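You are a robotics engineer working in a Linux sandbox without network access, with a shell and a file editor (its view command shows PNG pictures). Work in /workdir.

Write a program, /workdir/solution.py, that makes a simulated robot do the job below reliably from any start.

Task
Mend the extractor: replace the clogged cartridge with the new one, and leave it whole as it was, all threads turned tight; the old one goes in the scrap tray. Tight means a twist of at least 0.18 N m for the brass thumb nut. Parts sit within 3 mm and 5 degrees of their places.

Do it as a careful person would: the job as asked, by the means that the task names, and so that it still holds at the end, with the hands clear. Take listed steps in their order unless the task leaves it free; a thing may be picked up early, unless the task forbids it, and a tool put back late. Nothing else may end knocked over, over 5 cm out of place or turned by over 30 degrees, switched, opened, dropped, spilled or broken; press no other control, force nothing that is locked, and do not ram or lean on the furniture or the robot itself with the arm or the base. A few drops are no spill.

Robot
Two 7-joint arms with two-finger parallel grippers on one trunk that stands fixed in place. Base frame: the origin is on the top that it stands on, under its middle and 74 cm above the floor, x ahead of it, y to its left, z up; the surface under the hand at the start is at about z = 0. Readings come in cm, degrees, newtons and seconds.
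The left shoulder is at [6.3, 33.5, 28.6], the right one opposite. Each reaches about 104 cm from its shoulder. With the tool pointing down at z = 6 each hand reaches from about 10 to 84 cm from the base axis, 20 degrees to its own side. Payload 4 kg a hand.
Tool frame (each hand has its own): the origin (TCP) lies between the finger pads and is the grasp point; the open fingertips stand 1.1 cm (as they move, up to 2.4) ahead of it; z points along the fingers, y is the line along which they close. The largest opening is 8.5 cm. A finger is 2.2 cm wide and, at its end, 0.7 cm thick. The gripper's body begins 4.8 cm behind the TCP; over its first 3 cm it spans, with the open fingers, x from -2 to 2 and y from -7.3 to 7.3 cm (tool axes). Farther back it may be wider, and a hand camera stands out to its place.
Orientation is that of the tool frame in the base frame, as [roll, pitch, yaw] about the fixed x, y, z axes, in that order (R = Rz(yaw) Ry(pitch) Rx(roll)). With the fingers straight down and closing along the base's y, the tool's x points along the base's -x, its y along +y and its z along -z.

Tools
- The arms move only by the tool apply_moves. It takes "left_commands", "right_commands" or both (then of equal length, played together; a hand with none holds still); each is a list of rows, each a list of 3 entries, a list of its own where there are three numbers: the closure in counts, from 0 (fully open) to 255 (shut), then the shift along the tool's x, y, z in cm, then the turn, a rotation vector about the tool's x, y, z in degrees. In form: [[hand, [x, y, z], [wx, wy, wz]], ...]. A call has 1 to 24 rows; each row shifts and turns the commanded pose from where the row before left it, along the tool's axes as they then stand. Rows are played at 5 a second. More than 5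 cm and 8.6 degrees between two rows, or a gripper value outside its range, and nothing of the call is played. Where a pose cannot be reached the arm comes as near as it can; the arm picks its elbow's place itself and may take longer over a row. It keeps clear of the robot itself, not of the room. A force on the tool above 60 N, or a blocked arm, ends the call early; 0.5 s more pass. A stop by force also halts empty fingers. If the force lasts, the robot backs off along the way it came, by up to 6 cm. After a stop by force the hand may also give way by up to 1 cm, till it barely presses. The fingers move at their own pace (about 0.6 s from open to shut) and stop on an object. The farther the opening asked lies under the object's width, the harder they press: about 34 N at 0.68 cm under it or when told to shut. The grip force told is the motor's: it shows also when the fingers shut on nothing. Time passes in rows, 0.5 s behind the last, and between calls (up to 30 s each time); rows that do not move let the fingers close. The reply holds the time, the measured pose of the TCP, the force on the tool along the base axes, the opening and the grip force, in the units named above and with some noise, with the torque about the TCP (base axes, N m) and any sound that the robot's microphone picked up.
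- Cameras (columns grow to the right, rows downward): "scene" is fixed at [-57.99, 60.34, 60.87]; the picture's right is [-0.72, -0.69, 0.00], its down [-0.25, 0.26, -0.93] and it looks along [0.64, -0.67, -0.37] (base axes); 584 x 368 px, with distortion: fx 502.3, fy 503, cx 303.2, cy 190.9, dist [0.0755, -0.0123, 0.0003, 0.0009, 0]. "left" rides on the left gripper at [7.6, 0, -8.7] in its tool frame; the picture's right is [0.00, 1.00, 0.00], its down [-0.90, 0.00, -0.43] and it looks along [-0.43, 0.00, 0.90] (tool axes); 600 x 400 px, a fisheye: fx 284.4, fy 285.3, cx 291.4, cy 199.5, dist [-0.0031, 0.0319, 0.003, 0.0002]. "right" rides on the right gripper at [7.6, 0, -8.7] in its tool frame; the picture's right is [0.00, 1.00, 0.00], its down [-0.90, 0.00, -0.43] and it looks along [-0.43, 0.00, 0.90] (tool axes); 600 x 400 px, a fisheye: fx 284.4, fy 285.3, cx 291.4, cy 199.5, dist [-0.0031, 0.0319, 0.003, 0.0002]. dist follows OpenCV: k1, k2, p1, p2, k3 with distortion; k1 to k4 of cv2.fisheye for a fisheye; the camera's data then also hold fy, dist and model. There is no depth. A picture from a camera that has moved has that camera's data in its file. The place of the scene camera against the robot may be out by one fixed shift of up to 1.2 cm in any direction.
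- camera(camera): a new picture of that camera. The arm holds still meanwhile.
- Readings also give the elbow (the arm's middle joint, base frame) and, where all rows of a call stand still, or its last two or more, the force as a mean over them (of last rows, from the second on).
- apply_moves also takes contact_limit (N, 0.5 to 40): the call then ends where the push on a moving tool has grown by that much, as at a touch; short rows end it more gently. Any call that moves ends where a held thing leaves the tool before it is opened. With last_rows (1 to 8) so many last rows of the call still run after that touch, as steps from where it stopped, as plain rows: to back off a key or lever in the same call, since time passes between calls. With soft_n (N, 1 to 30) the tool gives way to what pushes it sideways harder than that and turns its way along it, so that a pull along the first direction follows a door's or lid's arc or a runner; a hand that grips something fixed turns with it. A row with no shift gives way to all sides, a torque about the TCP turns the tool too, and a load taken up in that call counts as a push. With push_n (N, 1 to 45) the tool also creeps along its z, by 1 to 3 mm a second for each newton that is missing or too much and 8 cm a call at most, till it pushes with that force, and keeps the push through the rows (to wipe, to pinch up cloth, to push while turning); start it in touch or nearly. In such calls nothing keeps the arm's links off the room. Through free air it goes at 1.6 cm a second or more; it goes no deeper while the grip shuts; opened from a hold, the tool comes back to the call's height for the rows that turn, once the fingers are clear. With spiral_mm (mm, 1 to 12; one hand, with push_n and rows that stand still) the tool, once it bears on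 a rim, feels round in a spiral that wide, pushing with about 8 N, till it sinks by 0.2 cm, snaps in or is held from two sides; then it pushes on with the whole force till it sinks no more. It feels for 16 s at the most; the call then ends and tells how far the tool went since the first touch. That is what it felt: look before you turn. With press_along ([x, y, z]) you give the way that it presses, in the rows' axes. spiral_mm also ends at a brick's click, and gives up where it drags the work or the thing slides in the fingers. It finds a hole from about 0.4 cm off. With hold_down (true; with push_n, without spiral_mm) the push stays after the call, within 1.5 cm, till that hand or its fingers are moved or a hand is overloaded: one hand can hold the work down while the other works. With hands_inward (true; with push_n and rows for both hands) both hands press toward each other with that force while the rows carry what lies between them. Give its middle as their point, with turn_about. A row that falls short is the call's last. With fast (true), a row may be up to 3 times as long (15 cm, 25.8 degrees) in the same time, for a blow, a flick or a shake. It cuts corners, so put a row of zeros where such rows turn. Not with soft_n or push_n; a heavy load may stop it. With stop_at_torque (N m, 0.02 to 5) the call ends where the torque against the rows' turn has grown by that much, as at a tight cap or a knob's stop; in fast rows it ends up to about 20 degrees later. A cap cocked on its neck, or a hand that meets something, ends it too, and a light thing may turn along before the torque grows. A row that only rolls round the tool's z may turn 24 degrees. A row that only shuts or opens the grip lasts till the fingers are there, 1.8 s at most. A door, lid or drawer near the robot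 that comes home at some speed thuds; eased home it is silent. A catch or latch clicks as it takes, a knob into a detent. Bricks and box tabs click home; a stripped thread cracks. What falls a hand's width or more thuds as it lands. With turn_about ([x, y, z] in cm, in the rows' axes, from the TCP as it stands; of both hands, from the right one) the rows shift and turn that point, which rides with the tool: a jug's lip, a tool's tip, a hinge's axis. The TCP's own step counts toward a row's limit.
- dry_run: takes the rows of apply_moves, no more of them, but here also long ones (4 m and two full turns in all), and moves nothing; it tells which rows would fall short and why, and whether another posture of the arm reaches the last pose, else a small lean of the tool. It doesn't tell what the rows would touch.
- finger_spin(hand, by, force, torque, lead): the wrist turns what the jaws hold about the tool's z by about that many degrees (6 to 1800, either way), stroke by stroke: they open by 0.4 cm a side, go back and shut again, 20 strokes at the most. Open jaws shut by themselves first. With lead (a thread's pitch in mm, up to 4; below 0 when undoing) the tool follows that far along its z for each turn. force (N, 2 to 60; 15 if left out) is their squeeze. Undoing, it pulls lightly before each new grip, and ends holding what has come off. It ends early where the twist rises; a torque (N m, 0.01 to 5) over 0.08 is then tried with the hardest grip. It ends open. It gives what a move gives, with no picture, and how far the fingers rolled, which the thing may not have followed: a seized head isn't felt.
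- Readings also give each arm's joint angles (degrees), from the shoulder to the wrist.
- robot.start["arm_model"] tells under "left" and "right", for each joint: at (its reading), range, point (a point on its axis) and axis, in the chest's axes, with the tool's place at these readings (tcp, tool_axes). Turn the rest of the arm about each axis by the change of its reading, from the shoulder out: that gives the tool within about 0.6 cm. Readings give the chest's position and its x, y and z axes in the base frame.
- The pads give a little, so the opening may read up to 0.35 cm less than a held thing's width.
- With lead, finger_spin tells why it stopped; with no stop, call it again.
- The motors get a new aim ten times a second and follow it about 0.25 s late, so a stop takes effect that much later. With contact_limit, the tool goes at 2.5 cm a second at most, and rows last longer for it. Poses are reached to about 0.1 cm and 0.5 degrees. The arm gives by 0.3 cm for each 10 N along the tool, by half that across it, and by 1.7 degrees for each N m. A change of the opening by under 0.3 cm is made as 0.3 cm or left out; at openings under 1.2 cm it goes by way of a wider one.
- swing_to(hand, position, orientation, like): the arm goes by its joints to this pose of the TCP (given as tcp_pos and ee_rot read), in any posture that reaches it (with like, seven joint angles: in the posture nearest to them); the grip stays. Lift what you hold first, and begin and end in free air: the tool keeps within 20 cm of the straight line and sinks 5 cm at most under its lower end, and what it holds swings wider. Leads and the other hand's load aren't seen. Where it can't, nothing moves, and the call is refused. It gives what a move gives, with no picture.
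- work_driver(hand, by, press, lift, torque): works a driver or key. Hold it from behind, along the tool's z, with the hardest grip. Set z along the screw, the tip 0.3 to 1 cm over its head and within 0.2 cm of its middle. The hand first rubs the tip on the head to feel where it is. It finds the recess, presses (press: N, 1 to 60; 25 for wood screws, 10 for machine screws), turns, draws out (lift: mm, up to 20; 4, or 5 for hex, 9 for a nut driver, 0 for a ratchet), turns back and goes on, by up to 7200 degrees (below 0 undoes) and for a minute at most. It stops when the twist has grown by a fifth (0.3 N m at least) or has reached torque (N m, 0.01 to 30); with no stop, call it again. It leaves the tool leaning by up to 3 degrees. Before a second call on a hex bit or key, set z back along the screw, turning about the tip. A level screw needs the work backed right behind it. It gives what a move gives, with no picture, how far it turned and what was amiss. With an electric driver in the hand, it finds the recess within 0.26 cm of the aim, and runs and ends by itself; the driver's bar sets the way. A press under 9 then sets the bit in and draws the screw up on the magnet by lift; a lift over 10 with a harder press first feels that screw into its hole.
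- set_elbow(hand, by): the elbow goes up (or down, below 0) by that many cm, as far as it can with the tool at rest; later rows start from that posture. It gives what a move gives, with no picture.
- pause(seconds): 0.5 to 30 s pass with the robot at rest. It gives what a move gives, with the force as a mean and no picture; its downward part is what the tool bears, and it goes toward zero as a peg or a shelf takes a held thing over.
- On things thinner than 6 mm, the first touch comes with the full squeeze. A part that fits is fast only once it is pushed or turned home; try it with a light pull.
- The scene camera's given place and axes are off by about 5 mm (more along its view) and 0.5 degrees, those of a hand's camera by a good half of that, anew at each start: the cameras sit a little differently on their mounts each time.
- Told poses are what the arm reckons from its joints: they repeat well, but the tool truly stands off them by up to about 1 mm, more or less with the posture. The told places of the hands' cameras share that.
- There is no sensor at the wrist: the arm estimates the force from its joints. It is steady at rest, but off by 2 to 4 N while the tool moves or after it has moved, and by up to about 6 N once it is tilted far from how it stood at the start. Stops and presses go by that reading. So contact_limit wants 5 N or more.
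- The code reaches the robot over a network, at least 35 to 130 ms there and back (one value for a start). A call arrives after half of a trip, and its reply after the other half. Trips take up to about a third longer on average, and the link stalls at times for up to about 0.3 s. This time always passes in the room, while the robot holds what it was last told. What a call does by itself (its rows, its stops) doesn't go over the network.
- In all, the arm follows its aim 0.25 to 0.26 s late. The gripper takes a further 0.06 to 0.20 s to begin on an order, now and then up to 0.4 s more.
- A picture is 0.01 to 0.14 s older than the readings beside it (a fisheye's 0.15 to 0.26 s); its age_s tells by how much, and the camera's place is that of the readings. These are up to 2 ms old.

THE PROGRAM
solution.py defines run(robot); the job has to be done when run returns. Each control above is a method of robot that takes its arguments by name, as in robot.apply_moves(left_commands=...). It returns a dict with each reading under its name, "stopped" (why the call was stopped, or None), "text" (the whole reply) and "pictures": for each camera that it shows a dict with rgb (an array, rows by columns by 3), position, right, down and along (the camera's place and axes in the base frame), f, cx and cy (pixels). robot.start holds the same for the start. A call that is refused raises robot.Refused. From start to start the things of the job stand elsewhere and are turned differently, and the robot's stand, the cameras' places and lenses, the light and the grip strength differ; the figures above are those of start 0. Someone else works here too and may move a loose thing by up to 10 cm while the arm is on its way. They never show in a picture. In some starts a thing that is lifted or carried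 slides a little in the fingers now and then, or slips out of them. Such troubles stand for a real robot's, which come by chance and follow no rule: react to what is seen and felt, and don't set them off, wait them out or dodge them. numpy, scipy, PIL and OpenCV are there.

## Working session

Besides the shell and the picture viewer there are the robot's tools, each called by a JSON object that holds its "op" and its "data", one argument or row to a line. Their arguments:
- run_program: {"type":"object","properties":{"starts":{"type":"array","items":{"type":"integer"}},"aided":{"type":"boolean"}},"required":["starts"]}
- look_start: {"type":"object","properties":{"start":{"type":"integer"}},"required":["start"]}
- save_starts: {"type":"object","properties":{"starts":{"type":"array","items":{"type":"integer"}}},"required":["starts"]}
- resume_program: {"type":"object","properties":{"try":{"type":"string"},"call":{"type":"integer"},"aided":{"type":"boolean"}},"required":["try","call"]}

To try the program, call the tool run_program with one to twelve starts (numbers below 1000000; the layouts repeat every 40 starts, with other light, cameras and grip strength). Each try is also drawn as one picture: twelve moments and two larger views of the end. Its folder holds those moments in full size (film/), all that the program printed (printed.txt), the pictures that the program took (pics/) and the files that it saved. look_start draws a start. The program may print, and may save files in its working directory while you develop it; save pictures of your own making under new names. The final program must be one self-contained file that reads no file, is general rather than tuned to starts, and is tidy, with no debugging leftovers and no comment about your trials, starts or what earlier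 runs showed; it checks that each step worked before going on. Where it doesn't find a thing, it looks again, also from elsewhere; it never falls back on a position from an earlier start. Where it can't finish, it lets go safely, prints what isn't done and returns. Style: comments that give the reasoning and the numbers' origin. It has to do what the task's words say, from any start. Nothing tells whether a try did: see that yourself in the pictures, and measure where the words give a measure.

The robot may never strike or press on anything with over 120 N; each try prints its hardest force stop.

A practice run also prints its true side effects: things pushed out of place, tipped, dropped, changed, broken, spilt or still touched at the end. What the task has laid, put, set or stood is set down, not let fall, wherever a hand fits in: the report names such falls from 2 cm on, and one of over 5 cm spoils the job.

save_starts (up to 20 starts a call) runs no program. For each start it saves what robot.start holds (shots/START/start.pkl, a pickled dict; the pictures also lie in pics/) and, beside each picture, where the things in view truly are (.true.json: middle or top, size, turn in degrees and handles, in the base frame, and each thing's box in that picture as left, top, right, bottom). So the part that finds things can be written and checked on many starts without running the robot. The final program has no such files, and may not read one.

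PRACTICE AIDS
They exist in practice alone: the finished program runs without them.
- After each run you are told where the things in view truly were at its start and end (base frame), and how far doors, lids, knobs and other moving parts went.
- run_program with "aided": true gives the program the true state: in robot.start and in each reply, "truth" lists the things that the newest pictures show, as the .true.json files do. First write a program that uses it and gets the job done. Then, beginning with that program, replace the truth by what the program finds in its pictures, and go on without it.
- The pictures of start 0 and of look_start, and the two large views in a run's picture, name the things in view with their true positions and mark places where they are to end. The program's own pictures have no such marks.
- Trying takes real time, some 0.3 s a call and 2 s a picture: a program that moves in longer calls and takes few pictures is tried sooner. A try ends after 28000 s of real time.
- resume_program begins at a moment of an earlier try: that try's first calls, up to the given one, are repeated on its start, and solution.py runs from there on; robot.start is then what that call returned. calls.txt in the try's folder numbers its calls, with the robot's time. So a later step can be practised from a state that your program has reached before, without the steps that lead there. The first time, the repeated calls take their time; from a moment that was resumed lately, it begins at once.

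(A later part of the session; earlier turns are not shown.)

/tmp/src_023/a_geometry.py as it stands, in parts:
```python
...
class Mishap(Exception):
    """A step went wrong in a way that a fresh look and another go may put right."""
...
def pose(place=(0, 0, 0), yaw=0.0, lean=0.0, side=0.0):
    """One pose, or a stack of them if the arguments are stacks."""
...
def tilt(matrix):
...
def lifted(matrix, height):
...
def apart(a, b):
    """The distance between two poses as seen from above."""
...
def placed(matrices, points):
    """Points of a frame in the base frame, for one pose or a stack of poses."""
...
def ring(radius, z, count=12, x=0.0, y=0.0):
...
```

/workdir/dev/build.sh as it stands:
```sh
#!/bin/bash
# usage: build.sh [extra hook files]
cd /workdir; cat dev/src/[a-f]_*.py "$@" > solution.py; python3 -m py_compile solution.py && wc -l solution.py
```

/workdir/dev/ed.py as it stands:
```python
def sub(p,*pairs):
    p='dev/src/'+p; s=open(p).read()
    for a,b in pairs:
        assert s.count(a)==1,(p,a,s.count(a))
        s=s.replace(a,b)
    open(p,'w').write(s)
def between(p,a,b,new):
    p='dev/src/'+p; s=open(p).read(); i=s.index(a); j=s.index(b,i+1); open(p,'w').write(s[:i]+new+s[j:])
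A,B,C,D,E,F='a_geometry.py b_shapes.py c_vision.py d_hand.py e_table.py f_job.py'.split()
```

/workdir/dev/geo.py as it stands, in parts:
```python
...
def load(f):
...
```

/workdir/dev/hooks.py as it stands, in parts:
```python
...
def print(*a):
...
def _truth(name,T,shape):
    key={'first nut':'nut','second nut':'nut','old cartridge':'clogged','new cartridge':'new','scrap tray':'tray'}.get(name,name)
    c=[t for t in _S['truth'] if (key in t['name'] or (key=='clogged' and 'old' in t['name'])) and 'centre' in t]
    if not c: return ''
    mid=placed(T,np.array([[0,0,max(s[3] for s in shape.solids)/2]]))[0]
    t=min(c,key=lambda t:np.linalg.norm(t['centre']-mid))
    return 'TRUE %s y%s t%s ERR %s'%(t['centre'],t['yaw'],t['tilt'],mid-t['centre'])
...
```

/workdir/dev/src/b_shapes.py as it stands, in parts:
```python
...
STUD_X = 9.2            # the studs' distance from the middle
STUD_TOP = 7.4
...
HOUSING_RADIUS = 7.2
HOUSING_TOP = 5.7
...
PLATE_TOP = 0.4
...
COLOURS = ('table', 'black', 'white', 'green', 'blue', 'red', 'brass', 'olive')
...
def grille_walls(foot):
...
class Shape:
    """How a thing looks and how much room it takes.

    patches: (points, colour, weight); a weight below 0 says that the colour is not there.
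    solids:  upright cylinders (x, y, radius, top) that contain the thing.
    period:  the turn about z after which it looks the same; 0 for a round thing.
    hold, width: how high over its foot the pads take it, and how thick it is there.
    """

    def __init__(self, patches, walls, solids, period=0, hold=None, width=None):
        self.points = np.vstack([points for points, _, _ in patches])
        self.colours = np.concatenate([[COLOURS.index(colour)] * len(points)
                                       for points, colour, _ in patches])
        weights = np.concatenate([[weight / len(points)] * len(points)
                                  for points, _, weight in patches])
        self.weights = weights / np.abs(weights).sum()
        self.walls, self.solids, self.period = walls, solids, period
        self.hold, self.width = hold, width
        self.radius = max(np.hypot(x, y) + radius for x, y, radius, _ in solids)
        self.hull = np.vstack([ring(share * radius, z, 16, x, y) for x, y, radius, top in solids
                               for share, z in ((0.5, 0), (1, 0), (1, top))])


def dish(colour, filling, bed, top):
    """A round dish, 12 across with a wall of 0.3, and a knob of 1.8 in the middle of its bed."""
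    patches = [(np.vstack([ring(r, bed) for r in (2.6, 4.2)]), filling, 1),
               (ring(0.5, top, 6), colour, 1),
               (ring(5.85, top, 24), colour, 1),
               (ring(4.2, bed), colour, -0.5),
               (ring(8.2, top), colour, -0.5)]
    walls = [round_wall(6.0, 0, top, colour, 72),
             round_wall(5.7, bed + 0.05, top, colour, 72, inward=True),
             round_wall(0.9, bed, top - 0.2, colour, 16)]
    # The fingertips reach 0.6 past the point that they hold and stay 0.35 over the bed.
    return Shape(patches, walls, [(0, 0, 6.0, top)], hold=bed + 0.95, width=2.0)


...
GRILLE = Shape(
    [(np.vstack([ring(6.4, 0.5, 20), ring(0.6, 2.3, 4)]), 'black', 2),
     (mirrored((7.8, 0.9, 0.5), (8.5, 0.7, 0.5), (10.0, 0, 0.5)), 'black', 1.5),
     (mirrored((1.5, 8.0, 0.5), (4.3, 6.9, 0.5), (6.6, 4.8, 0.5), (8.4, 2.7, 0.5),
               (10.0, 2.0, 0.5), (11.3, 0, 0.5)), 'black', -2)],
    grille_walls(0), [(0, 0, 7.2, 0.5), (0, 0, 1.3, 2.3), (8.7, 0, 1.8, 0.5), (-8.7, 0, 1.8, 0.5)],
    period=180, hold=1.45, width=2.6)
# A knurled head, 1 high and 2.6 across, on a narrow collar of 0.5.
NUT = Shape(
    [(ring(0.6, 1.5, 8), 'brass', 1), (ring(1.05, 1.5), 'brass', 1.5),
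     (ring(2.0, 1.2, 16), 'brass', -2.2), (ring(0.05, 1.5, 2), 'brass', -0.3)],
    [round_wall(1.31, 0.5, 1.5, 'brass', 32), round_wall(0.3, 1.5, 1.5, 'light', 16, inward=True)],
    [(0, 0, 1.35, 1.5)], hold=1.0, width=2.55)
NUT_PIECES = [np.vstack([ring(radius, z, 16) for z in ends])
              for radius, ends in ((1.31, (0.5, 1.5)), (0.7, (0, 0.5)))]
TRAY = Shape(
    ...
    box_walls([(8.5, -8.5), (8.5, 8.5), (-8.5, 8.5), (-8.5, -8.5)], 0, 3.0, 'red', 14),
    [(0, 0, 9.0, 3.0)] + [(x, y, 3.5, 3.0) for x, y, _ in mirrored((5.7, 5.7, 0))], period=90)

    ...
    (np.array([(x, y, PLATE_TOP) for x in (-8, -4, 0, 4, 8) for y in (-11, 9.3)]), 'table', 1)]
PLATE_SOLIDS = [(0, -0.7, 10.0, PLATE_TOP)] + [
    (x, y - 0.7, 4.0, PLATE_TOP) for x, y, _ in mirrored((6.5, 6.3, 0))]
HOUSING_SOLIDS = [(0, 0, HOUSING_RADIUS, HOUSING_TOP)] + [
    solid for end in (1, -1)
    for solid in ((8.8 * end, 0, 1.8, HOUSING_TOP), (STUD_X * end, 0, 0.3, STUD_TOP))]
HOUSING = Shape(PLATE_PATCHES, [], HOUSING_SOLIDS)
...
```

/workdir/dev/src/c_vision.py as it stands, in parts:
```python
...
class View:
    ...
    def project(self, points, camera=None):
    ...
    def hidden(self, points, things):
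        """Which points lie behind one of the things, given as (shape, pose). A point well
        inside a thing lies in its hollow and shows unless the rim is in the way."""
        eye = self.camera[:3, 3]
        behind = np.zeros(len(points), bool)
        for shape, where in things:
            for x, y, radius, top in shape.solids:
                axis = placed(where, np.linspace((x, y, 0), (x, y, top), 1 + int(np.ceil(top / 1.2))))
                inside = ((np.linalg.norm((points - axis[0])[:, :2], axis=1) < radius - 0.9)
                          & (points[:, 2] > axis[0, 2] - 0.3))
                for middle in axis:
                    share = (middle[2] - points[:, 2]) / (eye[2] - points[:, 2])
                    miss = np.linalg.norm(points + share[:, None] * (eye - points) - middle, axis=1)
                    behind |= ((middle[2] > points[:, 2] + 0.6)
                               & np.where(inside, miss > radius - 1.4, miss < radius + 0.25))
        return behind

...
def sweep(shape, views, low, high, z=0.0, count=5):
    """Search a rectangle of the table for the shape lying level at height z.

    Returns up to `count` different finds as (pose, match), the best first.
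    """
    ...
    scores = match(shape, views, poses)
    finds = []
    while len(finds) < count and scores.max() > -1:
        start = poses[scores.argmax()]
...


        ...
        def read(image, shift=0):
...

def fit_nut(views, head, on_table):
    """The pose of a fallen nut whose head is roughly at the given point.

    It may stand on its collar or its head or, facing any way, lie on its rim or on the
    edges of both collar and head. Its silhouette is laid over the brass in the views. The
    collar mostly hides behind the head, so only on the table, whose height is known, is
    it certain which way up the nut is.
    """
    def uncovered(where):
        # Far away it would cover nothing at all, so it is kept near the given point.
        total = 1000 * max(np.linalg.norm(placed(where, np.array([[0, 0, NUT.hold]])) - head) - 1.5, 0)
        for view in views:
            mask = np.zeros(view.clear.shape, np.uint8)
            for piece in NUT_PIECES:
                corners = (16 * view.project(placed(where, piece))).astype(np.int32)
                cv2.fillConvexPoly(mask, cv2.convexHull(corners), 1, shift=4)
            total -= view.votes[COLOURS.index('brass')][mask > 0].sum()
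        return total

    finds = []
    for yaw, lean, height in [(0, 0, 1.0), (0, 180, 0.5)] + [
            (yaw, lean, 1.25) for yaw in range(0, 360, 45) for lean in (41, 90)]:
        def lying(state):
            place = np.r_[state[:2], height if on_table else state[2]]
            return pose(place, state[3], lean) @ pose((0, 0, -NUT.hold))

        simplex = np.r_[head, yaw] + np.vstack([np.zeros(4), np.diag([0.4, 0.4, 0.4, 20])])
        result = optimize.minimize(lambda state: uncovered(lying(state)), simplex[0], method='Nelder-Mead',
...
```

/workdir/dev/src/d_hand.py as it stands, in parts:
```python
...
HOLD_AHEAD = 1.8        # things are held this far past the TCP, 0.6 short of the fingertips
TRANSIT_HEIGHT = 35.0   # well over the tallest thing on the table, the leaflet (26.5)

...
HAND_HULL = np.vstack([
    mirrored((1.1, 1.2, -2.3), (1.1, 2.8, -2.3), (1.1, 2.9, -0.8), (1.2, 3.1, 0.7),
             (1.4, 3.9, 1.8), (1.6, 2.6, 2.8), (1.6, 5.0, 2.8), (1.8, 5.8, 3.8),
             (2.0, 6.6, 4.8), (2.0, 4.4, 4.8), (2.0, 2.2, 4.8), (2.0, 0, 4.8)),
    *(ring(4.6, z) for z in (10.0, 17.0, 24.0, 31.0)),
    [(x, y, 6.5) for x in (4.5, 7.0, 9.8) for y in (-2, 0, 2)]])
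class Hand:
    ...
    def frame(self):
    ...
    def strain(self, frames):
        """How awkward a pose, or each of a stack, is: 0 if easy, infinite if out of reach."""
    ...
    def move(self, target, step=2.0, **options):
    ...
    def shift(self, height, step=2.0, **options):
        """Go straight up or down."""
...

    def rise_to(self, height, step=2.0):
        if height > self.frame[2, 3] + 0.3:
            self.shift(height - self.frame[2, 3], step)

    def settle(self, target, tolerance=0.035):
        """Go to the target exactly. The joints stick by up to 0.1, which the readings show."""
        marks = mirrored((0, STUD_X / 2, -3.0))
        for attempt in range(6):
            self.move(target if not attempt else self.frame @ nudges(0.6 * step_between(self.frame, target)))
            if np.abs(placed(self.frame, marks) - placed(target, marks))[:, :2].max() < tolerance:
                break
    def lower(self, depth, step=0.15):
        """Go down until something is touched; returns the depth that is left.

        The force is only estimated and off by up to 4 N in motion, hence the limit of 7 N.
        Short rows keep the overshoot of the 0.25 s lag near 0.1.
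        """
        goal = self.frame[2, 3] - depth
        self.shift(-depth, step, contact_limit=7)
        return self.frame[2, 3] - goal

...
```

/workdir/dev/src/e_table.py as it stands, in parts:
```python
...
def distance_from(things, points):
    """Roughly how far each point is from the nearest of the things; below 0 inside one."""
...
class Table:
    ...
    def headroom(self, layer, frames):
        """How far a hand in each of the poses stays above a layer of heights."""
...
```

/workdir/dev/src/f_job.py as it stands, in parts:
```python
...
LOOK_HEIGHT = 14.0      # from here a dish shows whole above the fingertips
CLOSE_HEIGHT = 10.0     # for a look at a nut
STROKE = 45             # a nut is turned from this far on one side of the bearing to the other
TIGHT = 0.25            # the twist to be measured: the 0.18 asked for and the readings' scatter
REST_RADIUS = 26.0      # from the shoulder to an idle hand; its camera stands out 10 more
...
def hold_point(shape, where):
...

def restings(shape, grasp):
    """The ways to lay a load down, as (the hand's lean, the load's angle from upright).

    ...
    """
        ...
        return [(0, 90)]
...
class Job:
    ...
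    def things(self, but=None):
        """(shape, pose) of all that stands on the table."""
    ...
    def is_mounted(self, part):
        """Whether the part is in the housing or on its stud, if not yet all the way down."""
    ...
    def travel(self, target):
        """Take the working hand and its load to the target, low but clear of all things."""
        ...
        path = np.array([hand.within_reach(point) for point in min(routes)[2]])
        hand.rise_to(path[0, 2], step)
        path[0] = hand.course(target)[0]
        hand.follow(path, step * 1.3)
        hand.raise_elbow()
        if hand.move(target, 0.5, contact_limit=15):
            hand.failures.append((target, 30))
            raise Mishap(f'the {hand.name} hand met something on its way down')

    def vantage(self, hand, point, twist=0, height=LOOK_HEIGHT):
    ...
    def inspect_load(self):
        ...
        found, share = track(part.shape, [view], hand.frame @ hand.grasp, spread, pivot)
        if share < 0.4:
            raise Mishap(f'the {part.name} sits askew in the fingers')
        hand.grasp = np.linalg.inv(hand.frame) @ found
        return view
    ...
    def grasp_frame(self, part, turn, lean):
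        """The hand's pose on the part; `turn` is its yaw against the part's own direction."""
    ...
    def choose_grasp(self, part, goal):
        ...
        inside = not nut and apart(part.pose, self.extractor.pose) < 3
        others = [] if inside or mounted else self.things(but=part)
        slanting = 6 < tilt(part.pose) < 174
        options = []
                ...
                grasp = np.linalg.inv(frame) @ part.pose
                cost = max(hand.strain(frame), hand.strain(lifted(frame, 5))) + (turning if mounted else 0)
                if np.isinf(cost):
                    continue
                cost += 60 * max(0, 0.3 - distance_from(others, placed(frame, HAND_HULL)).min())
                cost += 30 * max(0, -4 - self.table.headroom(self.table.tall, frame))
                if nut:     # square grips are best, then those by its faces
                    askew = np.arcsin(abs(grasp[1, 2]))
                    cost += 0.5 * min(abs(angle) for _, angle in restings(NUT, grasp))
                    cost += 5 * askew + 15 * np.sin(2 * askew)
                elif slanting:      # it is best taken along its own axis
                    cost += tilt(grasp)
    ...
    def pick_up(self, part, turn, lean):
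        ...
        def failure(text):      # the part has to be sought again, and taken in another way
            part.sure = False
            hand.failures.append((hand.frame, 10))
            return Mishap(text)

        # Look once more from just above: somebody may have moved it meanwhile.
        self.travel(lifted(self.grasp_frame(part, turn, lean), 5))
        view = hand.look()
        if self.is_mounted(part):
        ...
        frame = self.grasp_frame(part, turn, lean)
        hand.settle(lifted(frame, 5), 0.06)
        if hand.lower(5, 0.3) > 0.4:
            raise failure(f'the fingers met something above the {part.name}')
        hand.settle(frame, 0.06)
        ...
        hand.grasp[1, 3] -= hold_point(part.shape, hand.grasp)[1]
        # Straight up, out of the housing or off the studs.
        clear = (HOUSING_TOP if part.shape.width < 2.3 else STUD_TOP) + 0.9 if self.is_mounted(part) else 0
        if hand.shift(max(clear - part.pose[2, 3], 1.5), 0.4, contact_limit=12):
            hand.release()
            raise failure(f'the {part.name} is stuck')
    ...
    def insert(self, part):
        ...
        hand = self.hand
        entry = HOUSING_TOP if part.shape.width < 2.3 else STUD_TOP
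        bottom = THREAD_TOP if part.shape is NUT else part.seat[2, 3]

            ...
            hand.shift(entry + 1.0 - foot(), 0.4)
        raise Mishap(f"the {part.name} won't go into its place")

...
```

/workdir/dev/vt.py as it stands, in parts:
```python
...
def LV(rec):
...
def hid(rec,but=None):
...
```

View /tmp/o.png

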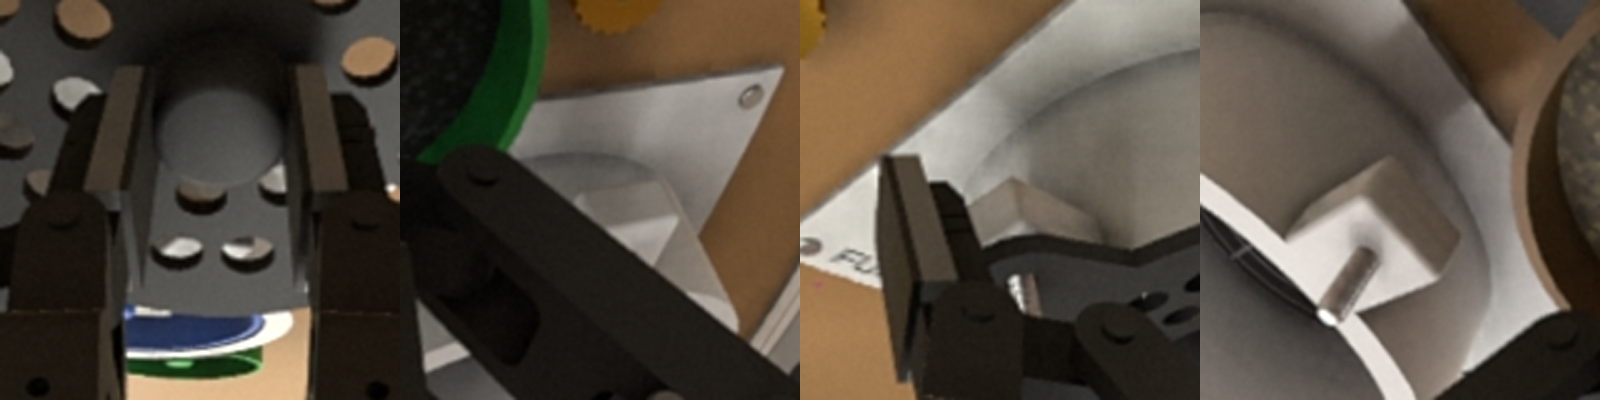

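```bash
cd /workdir && python3 - <<'E'
exec(open('dev/ed.py').read())
sub(B,("    solids:  upright cylinders (x, y, radius, top) that contain the thing.","    solids:  upright cylinders (x, y, radius, bottom, top) that contain the thing."),
("for x, y, radius, _ in solids)","for x, y, radius, _, _ in solids)"),
("""for x, y, radius, top in solids
                               for share, z in ((0.5, 0), (1, 0), (1, top))])""","""for x, y, radius, bottom, top in solids
                               for share, z in ((0.5, bottom), (1, bottom), (1, top))])"""),
("[(0, 0, 6.0, top)], hold","[(0, 0, 6.0, 0, top)], hold"),
("    grille_walls(0), [(0, 0, 7.2, 0.5), (0, 0, 1.3, 2.3), (8.7, 0, 1.8, 0.5), (-8.7, 0, 1.8, 0.5)],\n",
 "    grille_walls(0),\n    [(0, 0, 7.2, 0, 0.5), (0, 0, 1.3, 0, 2.3), (8.9, 0, 1.6, 0, 0.5), (-8.9, 0, 1.6, 0, 0.5)],\n"),
("[(0, 0, 1.35, 1.5)]","[(0, 0, 1.35, 0, 1.5)]"),
("""NUT_PIECES = [np.vstack([ring(radius, z, 16) for z in ends])
              for radius, ends in ((1.31, (0.5, 1.5)), (0.7, (0, 0.5)))]""",
"""# Head and collar as they show in a picture, where blur widens the brass by 0.1.
NUT_PIECES = [np.vstack([ring(radius, z, 24) for z in ends])
              for radius, ends in ((1.42, (0.5, 1.5)), (0.7, (0, 0.5)))]"""),
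("[(0, 0, 9.0, 3.0)] + [(x, y, 3.5, 3.0) for","[(0, 0, 9.0, 0, 3.0)] + [(x, y, 3.5, 0, 3.0) for"),
("[(0, -0.7, 10.0, PLATE_TOP)]","[(0, -0.7, 10.0, 0, PLATE_TOP)]"),
("(x, y - 0.7, 4.0, PLATE_TOP)","(x, y - 0.7, 4.0, 0, PLATE_TOP)"),
("""HOUSING_SOLIDS = [(0, 0, HOUSING_RADIUS, HOUSING_TOP)] + [
    solid for end in (1, -1)
    for solid in ((8.8 * end, 0, 1.8, HOUSING_TOP), (STUD_X * end, 0, 0.3, STUD_TOP))]""",
"""# The studs stand on lugs, and a fallen nut fits underneath these.
HOUSING_SOLIDS = [(0, 0, HOUSING_RADIUS, 0, HOUSING_TOP)] + [
    solid for end in (1, -1)
    for solid in ((8.9 * end, 0, 1.7, 3.9, HOUSING_TOP), (STUD_X * end, 0, 0.3, HOUSING_TOP, STUD_TOP))]"""))
sub(C,("""            for x, y, radius, top in shape.solids:
                axis = placed(where, np.linspace((x, y, 0), (x, y, top), 1 + int(np.ceil(top / 1.2))))""",
"""            for x, y, radius, bottom, top in shape.solids:
                count = 1 + int(np.ceil((top - bottom) / 1.2))
                axis = placed(where, np.linspace((x, y, bottom), (x, y, top), count))"""))
between(C,"def fit_nut(views, head, on_table):","    finds = []\n    for yaw, lean, height",'''def fit_nut(views, head, on_table):
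    """The pose of a fallen nut whose head is roughly at the given point.

    It may stand on its collar or its head or, facing any way, lie on its rim or on the
    edges of both collar and head. Its silhouette is laid over the brass in the views, and
    its bore over the dark spot in it. The collar mostly hides behind the head, so only on
    the table, whose height is known, is it certain which way up the nut is.
    """
    darkness = [1 - cv2.GaussianBlur(red, (0, 0), 2) / (cv2.medianBlur(red.astype(np.uint8), 21) + 6.0)
                for red in (view.rgb[..., 0] for view in views)]

    def uncovered(where):
        foot, middle, top = placed(where, np.outer((0, NUT.hold, 1.5), (0, 0, 1)))
        bore = foot if foot[2] > top[2] else top
        # Far away it would cover nothing at all, so it is kept near the given point.
        total = 1000 * max(np.linalg.norm(middle - head) - 1.5, 0)
        for view, dark in zip(views, darkness):
            mask = np.zeros(view.clear.shape, np.uint8)
            for piece in NUT_PIECES:
                corners = (16 * view.project(placed(where, piece))).astype(np.int32)
                cv2.fillConvexPoly(mask, cv2.convexHull(corners), 1, shift=4)
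            total -= view.votes[COLOURS.index('brass')][mask > 0].sum()
            # A nut covers some 1200 pixels; the bore is given about a fifth of that weight.
            total -= 500 * ndimage.map_coordinates(dark, view.project(bore)[::-1, None], order=1)[0]
        return total

''')
sub(E,("""        for x, y, radius, top in shape.solids:
            beside = np.hypot(local[..., 0] - x, local[..., 1] - y) - radius
            distance = np.minimum(distance, np.maximum(beside, local[..., 2] - top))""",
"""        for x, y, radius, bottom, top in shape.solids:
            beside = np.hypot(local[..., 0] - x, local[..., 1] - y) - radius
            beyond = np.maximum(local[..., 2] - top, bottom - local[..., 2])
            distance = np.minimum(distance, np.maximum(beside, beyond))"""),
("""            for x, y, radius, top in shape.solids:
                foot, head = placed(where, np.array([[x, y, 0], [x, y, top]]))""",
"""            for x, y, radius, bottom, top in shape.solids:
                foot, head = placed(where, np.array([[x, y, bottom], [x, y, top]]))"""))
sub(D,('''    def rise_to(self, height, step=2.0):
        if height > self.frame[2, 3] + 0.3:
            self.shift(height - self.frame[2, 3], step)
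''','''    def rise_to(self, height, step=2.0):
        if height > self.frame[2, 3] + 0.3:
            self.shift(height - self.frame[2, 3], step)

    def feel_way_to(self, target):
        """Go slowly to the target, and no farther if anything is in the way."""
        if self.move(target, 0.5, contact_limit=15):
            self.failures.append((target, 30))
            raise Mishap(f'the {self.name} hand met something on its way')
'''))
sub(F,("""        hand.rise_to(path[0, 2], step)
""","""        if path[0, 2] > hand.frame[2, 3] + 0.3:
            hand.feel_way_to(lifted(hand.frame, path[0, 2] - hand.frame[2, 3]))
"""),
("""        if hand.move(target, 0.5, contact_limit=15):
            hand.failures.append((target, 30))
            raise Mishap(f'the {hand.name} hand met something on its way down')
""","""        hand.feel_way_to(target)
"""),
("""        others = [] if inside or mounted else self.things(but=part)
""","""        others = [(shape, where) for shape, where in self.things(but=part)
                  if not inside and not mounted and apart(where, part.pose) < 30]
"""),
("""                cost = max(hand.strain(frame), hand.strain(lifted(frame, 5))) + (turning if mounted else 0)
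                if np.isinf(cost):
                    continue
                cost += 60 * max(0, 0.3 - distance_from(others, placed(frame, HAND_HULL)).min())
                cost += 30 * max(0, -4 - self.table.headroom(self.table.tall, frame))
                if nut:     # square grips are best, then those by its faces
                    askew = np.arcsin(abs(grasp[1, 2]))
                    cost += 0.5 * min(abs(angle) for _, angle in restings(NUT, grasp))
                    cost += 5 * askew + 15 * np.sin(2 * askew)
""","""                # The hand comes down to the start of its approach and then moves along its fingers.
                way = frame @ pose(np.outer(np.linspace(0, APPROACH, 5), (0, 0, 1)))
                way = np.array([*way, lifted(way[-1], 1.5), lifted(way[-1], 3), lifted(frame, 5)])
                cost = hand.strain(way).max() + (turning if mounted else 0)
                if np.isinf(cost):
                    continue
                cost += 60 * max(0, 0.3 - distance_from(others, placed(way[:-1], HAND_HULL)).min())
                cost += 30 * max(0, -4 - self.table.headroom(self.table.tall, way).min())
                if nut:     # square grips are best, then those by its faces
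                    askew = np.arctan2(abs(grasp[1, 2]), np.hypot(grasp[0, 2], grasp[2, 2]))
                    cost += 5 * askew + 15 * np.sin(2 * askew)
                    cost += min(0.5 * abs(angle) + 0.7 * np.clip(abs(last_lean) - 18, 0, 25)
                                for last_lean, angle in restings(NUT, grasp))
"""),
("CLOSE_HEIGHT = 10.0     # for a look at a nut\n","CLOSE_HEIGHT = 10.0     # for a look at a nut\nAPPROACH = 5.0          # the last look before a grip is taken from this far back\n"),
("""        # Look once more from just above: somebody may have moved it meanwhile.
        self.travel(lifted(self.grasp_frame(part, turn, lean), 5))
""","""        # Look once more from close by: somebody may have moved it meanwhile.
        self.travel(self.grasp_frame(part, turn, lean) @ pose((0, 0, APPROACH)))
"""),
("""        hand.settle(lifted(frame, 5), 0.06)
        if hand.lower(5, 0.3) > 0.4:
            raise""","""        hand.settle(frame @ pose((0, 0, APPROACH)), 0.06)
        hand.move(frame, 0.3, contact_limit=TOUCH)
        if hand.frame[2, 3] > frame[2, 3] + 0.4:
            raise"""),
("""        # Straight up, out of the housing or off the studs.
        clear = (HOUSING_TOP if part.shape.width < 2.3 else STUD_TOP) + 0.9 if self.is_mounted(part) else 0
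        if hand.shift(max(clear - part.pose[2, 3], 1.5), 0.4, contact_limit=12):
""","""        way = np.array([0, 0, 1.5])
        if self.is_mounted(part):       # straight up, out of the housing or off the studs
            way[2] = max(entry_height(part.shape) + 0.9 - part.pose[2, 3], 1.5)
        elif part.shape is NUT and part.pose[2, 3] < 2.5:       # out from under the lugs
            outward = (hold_point(NUT, part.pose) - self.extractor.pose[:3, 3]) * (1, 1, 0)
            way = way / 2 + outward * max(12.5 / np.linalg.norm(outward) - 1, 0)
        if hand.move(pose(way) @ hand.frame, 0.4, contact_limit=12):
"""),
("""        entry = HOUSING_TOP if part.shape.width < 2.3 else STUD_TOP
""","""        entry = entry_height(part.shape)
"""),
("""def restings(shape, grasp):""",'''def entry_height(shape):
    """Where a part's foot first meets the extractor on its way in."""
    return STUD_TOP if shape in (NUT, GRILLE) else HOUSING_TOP


def restings(shape, grasp):'''),
("""        if share < 0.4:
            raise Mishap(f'the {part.name} sits askew""","""        if share < 0.4:
            part.sure = False
            raise Mishap(f'the {part.name} sits askew"""),
("""        raise Mishap(f"the {part.name} won't go into its place")""","""        part.sure = False
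        raise Mishap(f"the {part.name} won't go into its place")"""))
sub(D,('''        """Go down until something is touched; returns the depth that is left.

        The force is only estimated and off by up to 4 N in motion, hence the limit of 7 N.
        Short rows keep the overshoot of the 0.25 s lag near 0.1.
        """''','''        """Go down until something is touched; returns the depth that is left.
        Short rows keep the overshoot of the 0.25 s lag near 0.1."""'''),
("self.shift(-depth, step, contact_limit=7)","self.shift(-depth, step, contact_limit=TOUCH)"),
("TRANSIT_HEIGHT = 35.0 ","TOUCH = 7.0             # the least force to go by: in motion its estimate is off by up to 4 N\nTRANSIT_HEIGHT = 35.0 "))
E
sed -i 's/max(s\[3\] for s in shape.solids)/max(s[4] for s in shape.solids)/' dev/hooks.py
sed -i 's/np.arccos(Rotation.from_euler(.ZYX.,v\[3:\],degrees=True).as_matrix()\[2,2\])/np.arccos(np.clip(Rotation.from_euler("ZYX",v[3:],degrees=True).as_matrix()[2,2],-1,1))/' dev/att.py
grep -n "solids" dev/src/*.py | grep -v b_shapes; bash dev/build.sh dev/hooks.py dev/drops.py
cat > dev/nutchk.py <<'E'
exec(open('dev/vt.py').read())
S=pickle.load(open('/tmp/nutset.pkl','rb')); bad=0; ye=[]; pe=[]; t0=time.time(); rng=np.random.default_rng(0)
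for s in S[int(sys.argv[1])::int(sys.argv[2])]:
    vs=[LV(r) for r in s['recs']]; c=s['centre']; rec=s['recs'][0]; h=c+rng.normal(size=3)*.3+(0,0,.3)
    vs=[v for v in vs if not v.hidden(h[None],hid(rec,s['name']))[0]] or vs
    on=bool(c[2]<1.1 or (s['tilt']==90 and c[2]<1.4))
    T=fit_nut(vs,h,on); e=np.linalg.norm(placed(T,np.array([[0,0,.75]]))[0]-c); pe.append(e)
    if abs(tilt(T)-s['tilt'])>5 or e>.35: bad+=1; print(s['run'],s['n'],c,s['tilt'],round(tilt(T)),'err %.2f'%e,len(vs),on)
print(len(pe),bad,np.median(pe),time.time()-t0)
E
python3 dev/nutchk.py 0 2 & python3 dev/nutchk.py 1 2; wait
```

```text
dev/src/c_vision.py:112:            for x, y, radius, bottom, top in shape.solids:
dev/src/e_table.py:19:        for x, y, radius, bottom, top in shape.solids:
dev/src/e_table.py:77:            for x, y, radius, bottom, top in shape.solids:
dev/src/f_job.py:442:        solids = np.array(part.shape.solids)
dev/src/f_job.py:457:                middles = placed(frames @ grasp, solids[:, :3] * (1, 1, 0))
dev/src/f_job.py:458:                gap = (table.at(room, middles) - solids[:, 2]).min(1)
dev/src/f_job.py:459:                margin = (table.at(table.clearance, middles) - solids[:, 2]).min(1)
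1767 solution.py
47 0 0.13387220245256218 118.63921761512756
runs/024_start33 957 [ 35.  -20.8   6.9] 0 180 err 0.29 3 False
runs/025_start39 487 [ 26.5 -16.4   1.2] 0 90 err 1.13 2 False
runs/025_start8 196 [ 26.2 -32.5   1.2] 0 90 err 1.28 2 False
48 3 0.13398030499624355 120.13149690628052
```

```bash
cd /workdir && ls dev dev/src && wc -l dev/src/*.py && cat dev/drops.py && cat dev/hooks.py && cat dev/build.sh
```

```text
dev:
att.py
build.sh
c1.py
c2.py
drops.py
e1.py
e10.py
e11.py
e2.py
e3.py
e4.py
e5.py
e6.py
e7.py
e8.py
e9.py
ed.py
geo.py
hooks.py
ins.py
ins2.py
kin.py
lay2.py
layouts.py
lib0.py
lib1.py
m1.png
m2.png
maps.py
mont.py
nutchk.py
nutcls.py
nutset.py
r1.py
src
t1.py
t2.py
t3.py
t4.py
tw.py
vt.py

dev/src:
a_geometry.py
b_shapes.py
c_vision.py
d_hand.py
e_table.py
f_job.py
   97 dev/src/a_geometry.py
  145 dev/src/b_shapes.py
  317 dev/src/c_vision.py
  254 dev/src/d_hand.py
   84 dev/src/e_table.py
  772 dev/src/f_job.py
 1669 total


# ---- dev drop tests
_D={'rng':None,'left':{}}
_follow=Hand.follow
def _f(self,path,step,**o):
    if _D['rng'] is None: _D['rng']=np.random.default_rng(int(abs(sum(self.robot.start['left_tcp_pos']))*1000)+DROP_SEED)
    rng=_D['rng']; part=self.load
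    if part is not None and _sys._getframe(1).f_code.co_name=='travel' and np.linalg.norm(path[-1,:2]-path[0,:2])>3 and part.sure:
        key=(part.name,_S['job'].goal_now)
        n=_D['left'].setdefault(key,DROP_NUT if part.shape is NUT else DROP_DISH)
        if n>0:
            _D['left'][key]-=1
            u=rng.uniform(0.05,0.95)*(len(path)-1); k=int(u); cut=np.vstack([path[:k+1],path[k]+(u-k)*(path[k+1]-path[k])])
            self.trace(cut,step); log('# DROP',part.name,_sh(self.frame@self.grasp))
            self.load=None; self.grip(READY); self.play(np.zeros((3,6))); self.load=part; self.grip(SHUT)
            log('# DROP: still held?'); raise Mishap('dev drop held')
    return _follow(self,path,step,**o)
Hand.follow=_f
_bring=Job.bring
def _bb(self,part,goal): self.goal_now=goal; return _bring(self,part,goal)
Job.bring=_bb
DROP_NUT,DROP_DISH,DROP_SEED=2,1,0
_S['max']=0


# ---- dev hooks
import pickle, time as _time, sys as _sys, traceback as _tb, builtins as _b
import warnings; warnings.filterwarnings('ignore',message='Gimbal')
np.set_printoptions(suppress=True,precision=2,linewidth=220)
_LOG=open('log.txt','w'); _S={'n':0,'truth':[],'views':[],'job':None,'t':0}
def log(*a): _b.print(*a,file=_LOG,flush=True)
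def print(*a):
    log('>>>',*a)
    _S['p']=_S.get('p',0)+(not str(a[0]).startswith('done'))
    if not str(a[0]).startswith('done') and (_S['p']<=_S.get('max',7) or str(a[0]).startswith('Stopped')): _b.print('[%d]'%_S['n'],str(a[0])[:90])
def _sh(T): return np.r_[T[:3,3],angles(T)]
_call=Hand.call
def _c(self,tool,**k):
    _S['n']+=1
    try: return _call(self,tool,**k)
    finally:
        r=self.readings; _S['t']=r['time']; rows=k.get(self.name+'_commands',[])
        ex=[l for l in r['text'].split('\n') if not l.startswith(('left_','right_','chest','time')) and 'joints allow' not in l]
        log('  %d %s %s n%d c%d %s t%.0f'%(_S['n'],self.name[0],tool[:5],len(rows),self.closure,[x for x in k if 'comm' not in x and x not in('hand','seconds')] or '',r['time']),_sh(self.frame),'F',self.reading('ft_force'),'Mz',self.reading('wrist_torque')[2],'w',self.opening,self.reading('grasp_force'),'el%.0f'%self.reading('elbow')[2],'q567 %.0f %.0f %.0f'%tuple(self.reading('joint angles')[4:]),[e[:150] for e in ex] or '')
Hand.call=_c
class _Proxy:
    def __init__(s,r): s._r=r
    def __getattr__(s,k): return getattr(s._r,k)
    def camera(s,**k):
        r=s._r.camera(**k); _S['n']+=1; _S['truth']=r.get('truth',[]); _S['pic']=r['pictures'][k['camera']]; return r
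_look=Hand.look
def _l(self):
    v=_look(self); v.n=_S['n']; j=_S['job']
    _S['views'].append(dict(n=v.n,hand=self.name,opening=self.opening,frame=self.frame,mount=self.mount.copy(),truth=_S['truth'],load=self.load and self.load.name,grasp=self.grasp.copy(),
        poses={t.name:None if t.pose is None else t.pose.copy() for t in j.loose+[j.extractor]},caller=_sys._getframe(1).f_code.co_name))
    log('  %d LOOK %s'%(v.n,self.name)); return v
Hand.look=_l
def _truth(name,T,shape):
    key={'first nut':'nut','second nut':'nut','old cartridge':'clogged','new cartridge':'new','scrap tray':'tray'}.get(name,name)
    c=[t for t in _S['truth'] if (key in t['name'] or (key=='clogged' and 'old' in t['name'])) and 'centre' in t]
    if not c: return ''
    mid=placed(T,np.array([[0,0,max(s[4] for s in shape.solids)/2]]))[0]
    t=min(c,key=lambda t:np.linalg.norm(t['centre']-mid))
    return 'TRUE %s y%s t%s ERR %s'%(t['centre'],t['yaw'],t['tilt'],mid-t['centre'])
_names={id(v):k for k,v in list(globals().items()) if isinstance(v,Shape)}
_fit=fit
def fit(shape,views,start,spread,*a,**k):
    T,q=_fit(shape,views,start,spread,*a,**k); log('    fit',_names[id(shape)],_sys._getframe(1).f_code.co_name,_sh(T),'share %.2f'%q,'moved',_sh(T)-_sh(start),('mount %s'%_sh(views[0].hand.mount)) if k.get('calibrate') else ''); return T,q
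_climb=climb
def climb(shape,views,start,*a,**k):
    T,q=_climb(shape,views,start,*a,**k); c=_sys._getframe(1).f_code.co_name
    if c!='sweep' or _sys._getframe(2).f_code.co_name in('survey','put_in_tray'): log('    climb',_names[id(shape)],c,_sh(T),'score %.2f'%q)
    return T,q
def _wrap(name):
    f=getattr(Job,name)
    def g(self,*a,**k):
        d=[getattr(x,'name',x) for x in a if not isinstance(x,(np.ndarray,View,list))]
        if name not in('confirm','inspect_load','choose_grasp'): log('#',name,*d)
        r=f(self,*a,**k)
        if name in('locate','confirm','check_seated'): log('   =',name,a[0].name,_sh(a[0].pose),r,_truth(a[0].name,a[0].pose,a[0].shape))
        if name=='inspect_load': h=self.hand; log('   = load',h.load.name,'G',_sh(h.grasp),'P',_sh(h.frame@h.grasp),_truth(h.load.name,h.frame@h.grasp,h.load.shape))
        if name=='choose_grasp': log('   = grasp',r[0].name,np.round(r[1:],1))
        if name=='twist_borne': log('   = twist',r)
        if name=='survey':
            im=np.dstack([self.table.tall*8,self.table.bare*120+np.minimum(self.table.clearance*8,130),np.zeros_like(self.table.tall)]); cv2.imwrite('map.png',im.astype(np.uint8)[::-1,::-1]); pickle.dump(self.table.bare,open('bare.pkl','wb'))
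        return r
    setattr(Job,name,g)
for _n in 'survey bring locate confirm inspect_load choose_grasp pick_up put_aside put_in_tray insert unscrew screw_on twist_borne check_seated examine_nut let_go rest set_down'.split(): _wrap(_n)
_init=Job.__init__
def _i(self,robot): _init(self,robot); _S['job']=self
Job.__init__=_i
_run=run
def run(robot):
    t=_time.process_time()
    try: _run(_Proxy(robot))
    except Exception: log(_tb.format_exc()); _b.print(_tb.format_exc()[-600:])
    finally: pickle.dump(_S['views'],open('views.pkl','wb')); _b.print('cpu %.0f'%(_time.process_time()-t))
#!/bin/bash
# usage: build.sh [extra hook files]
cd /workdir; cat dev/src/[a-f]_*.py "$@" > solution.py; python3 -m py_compile solution.py && wc -l solution.py
```

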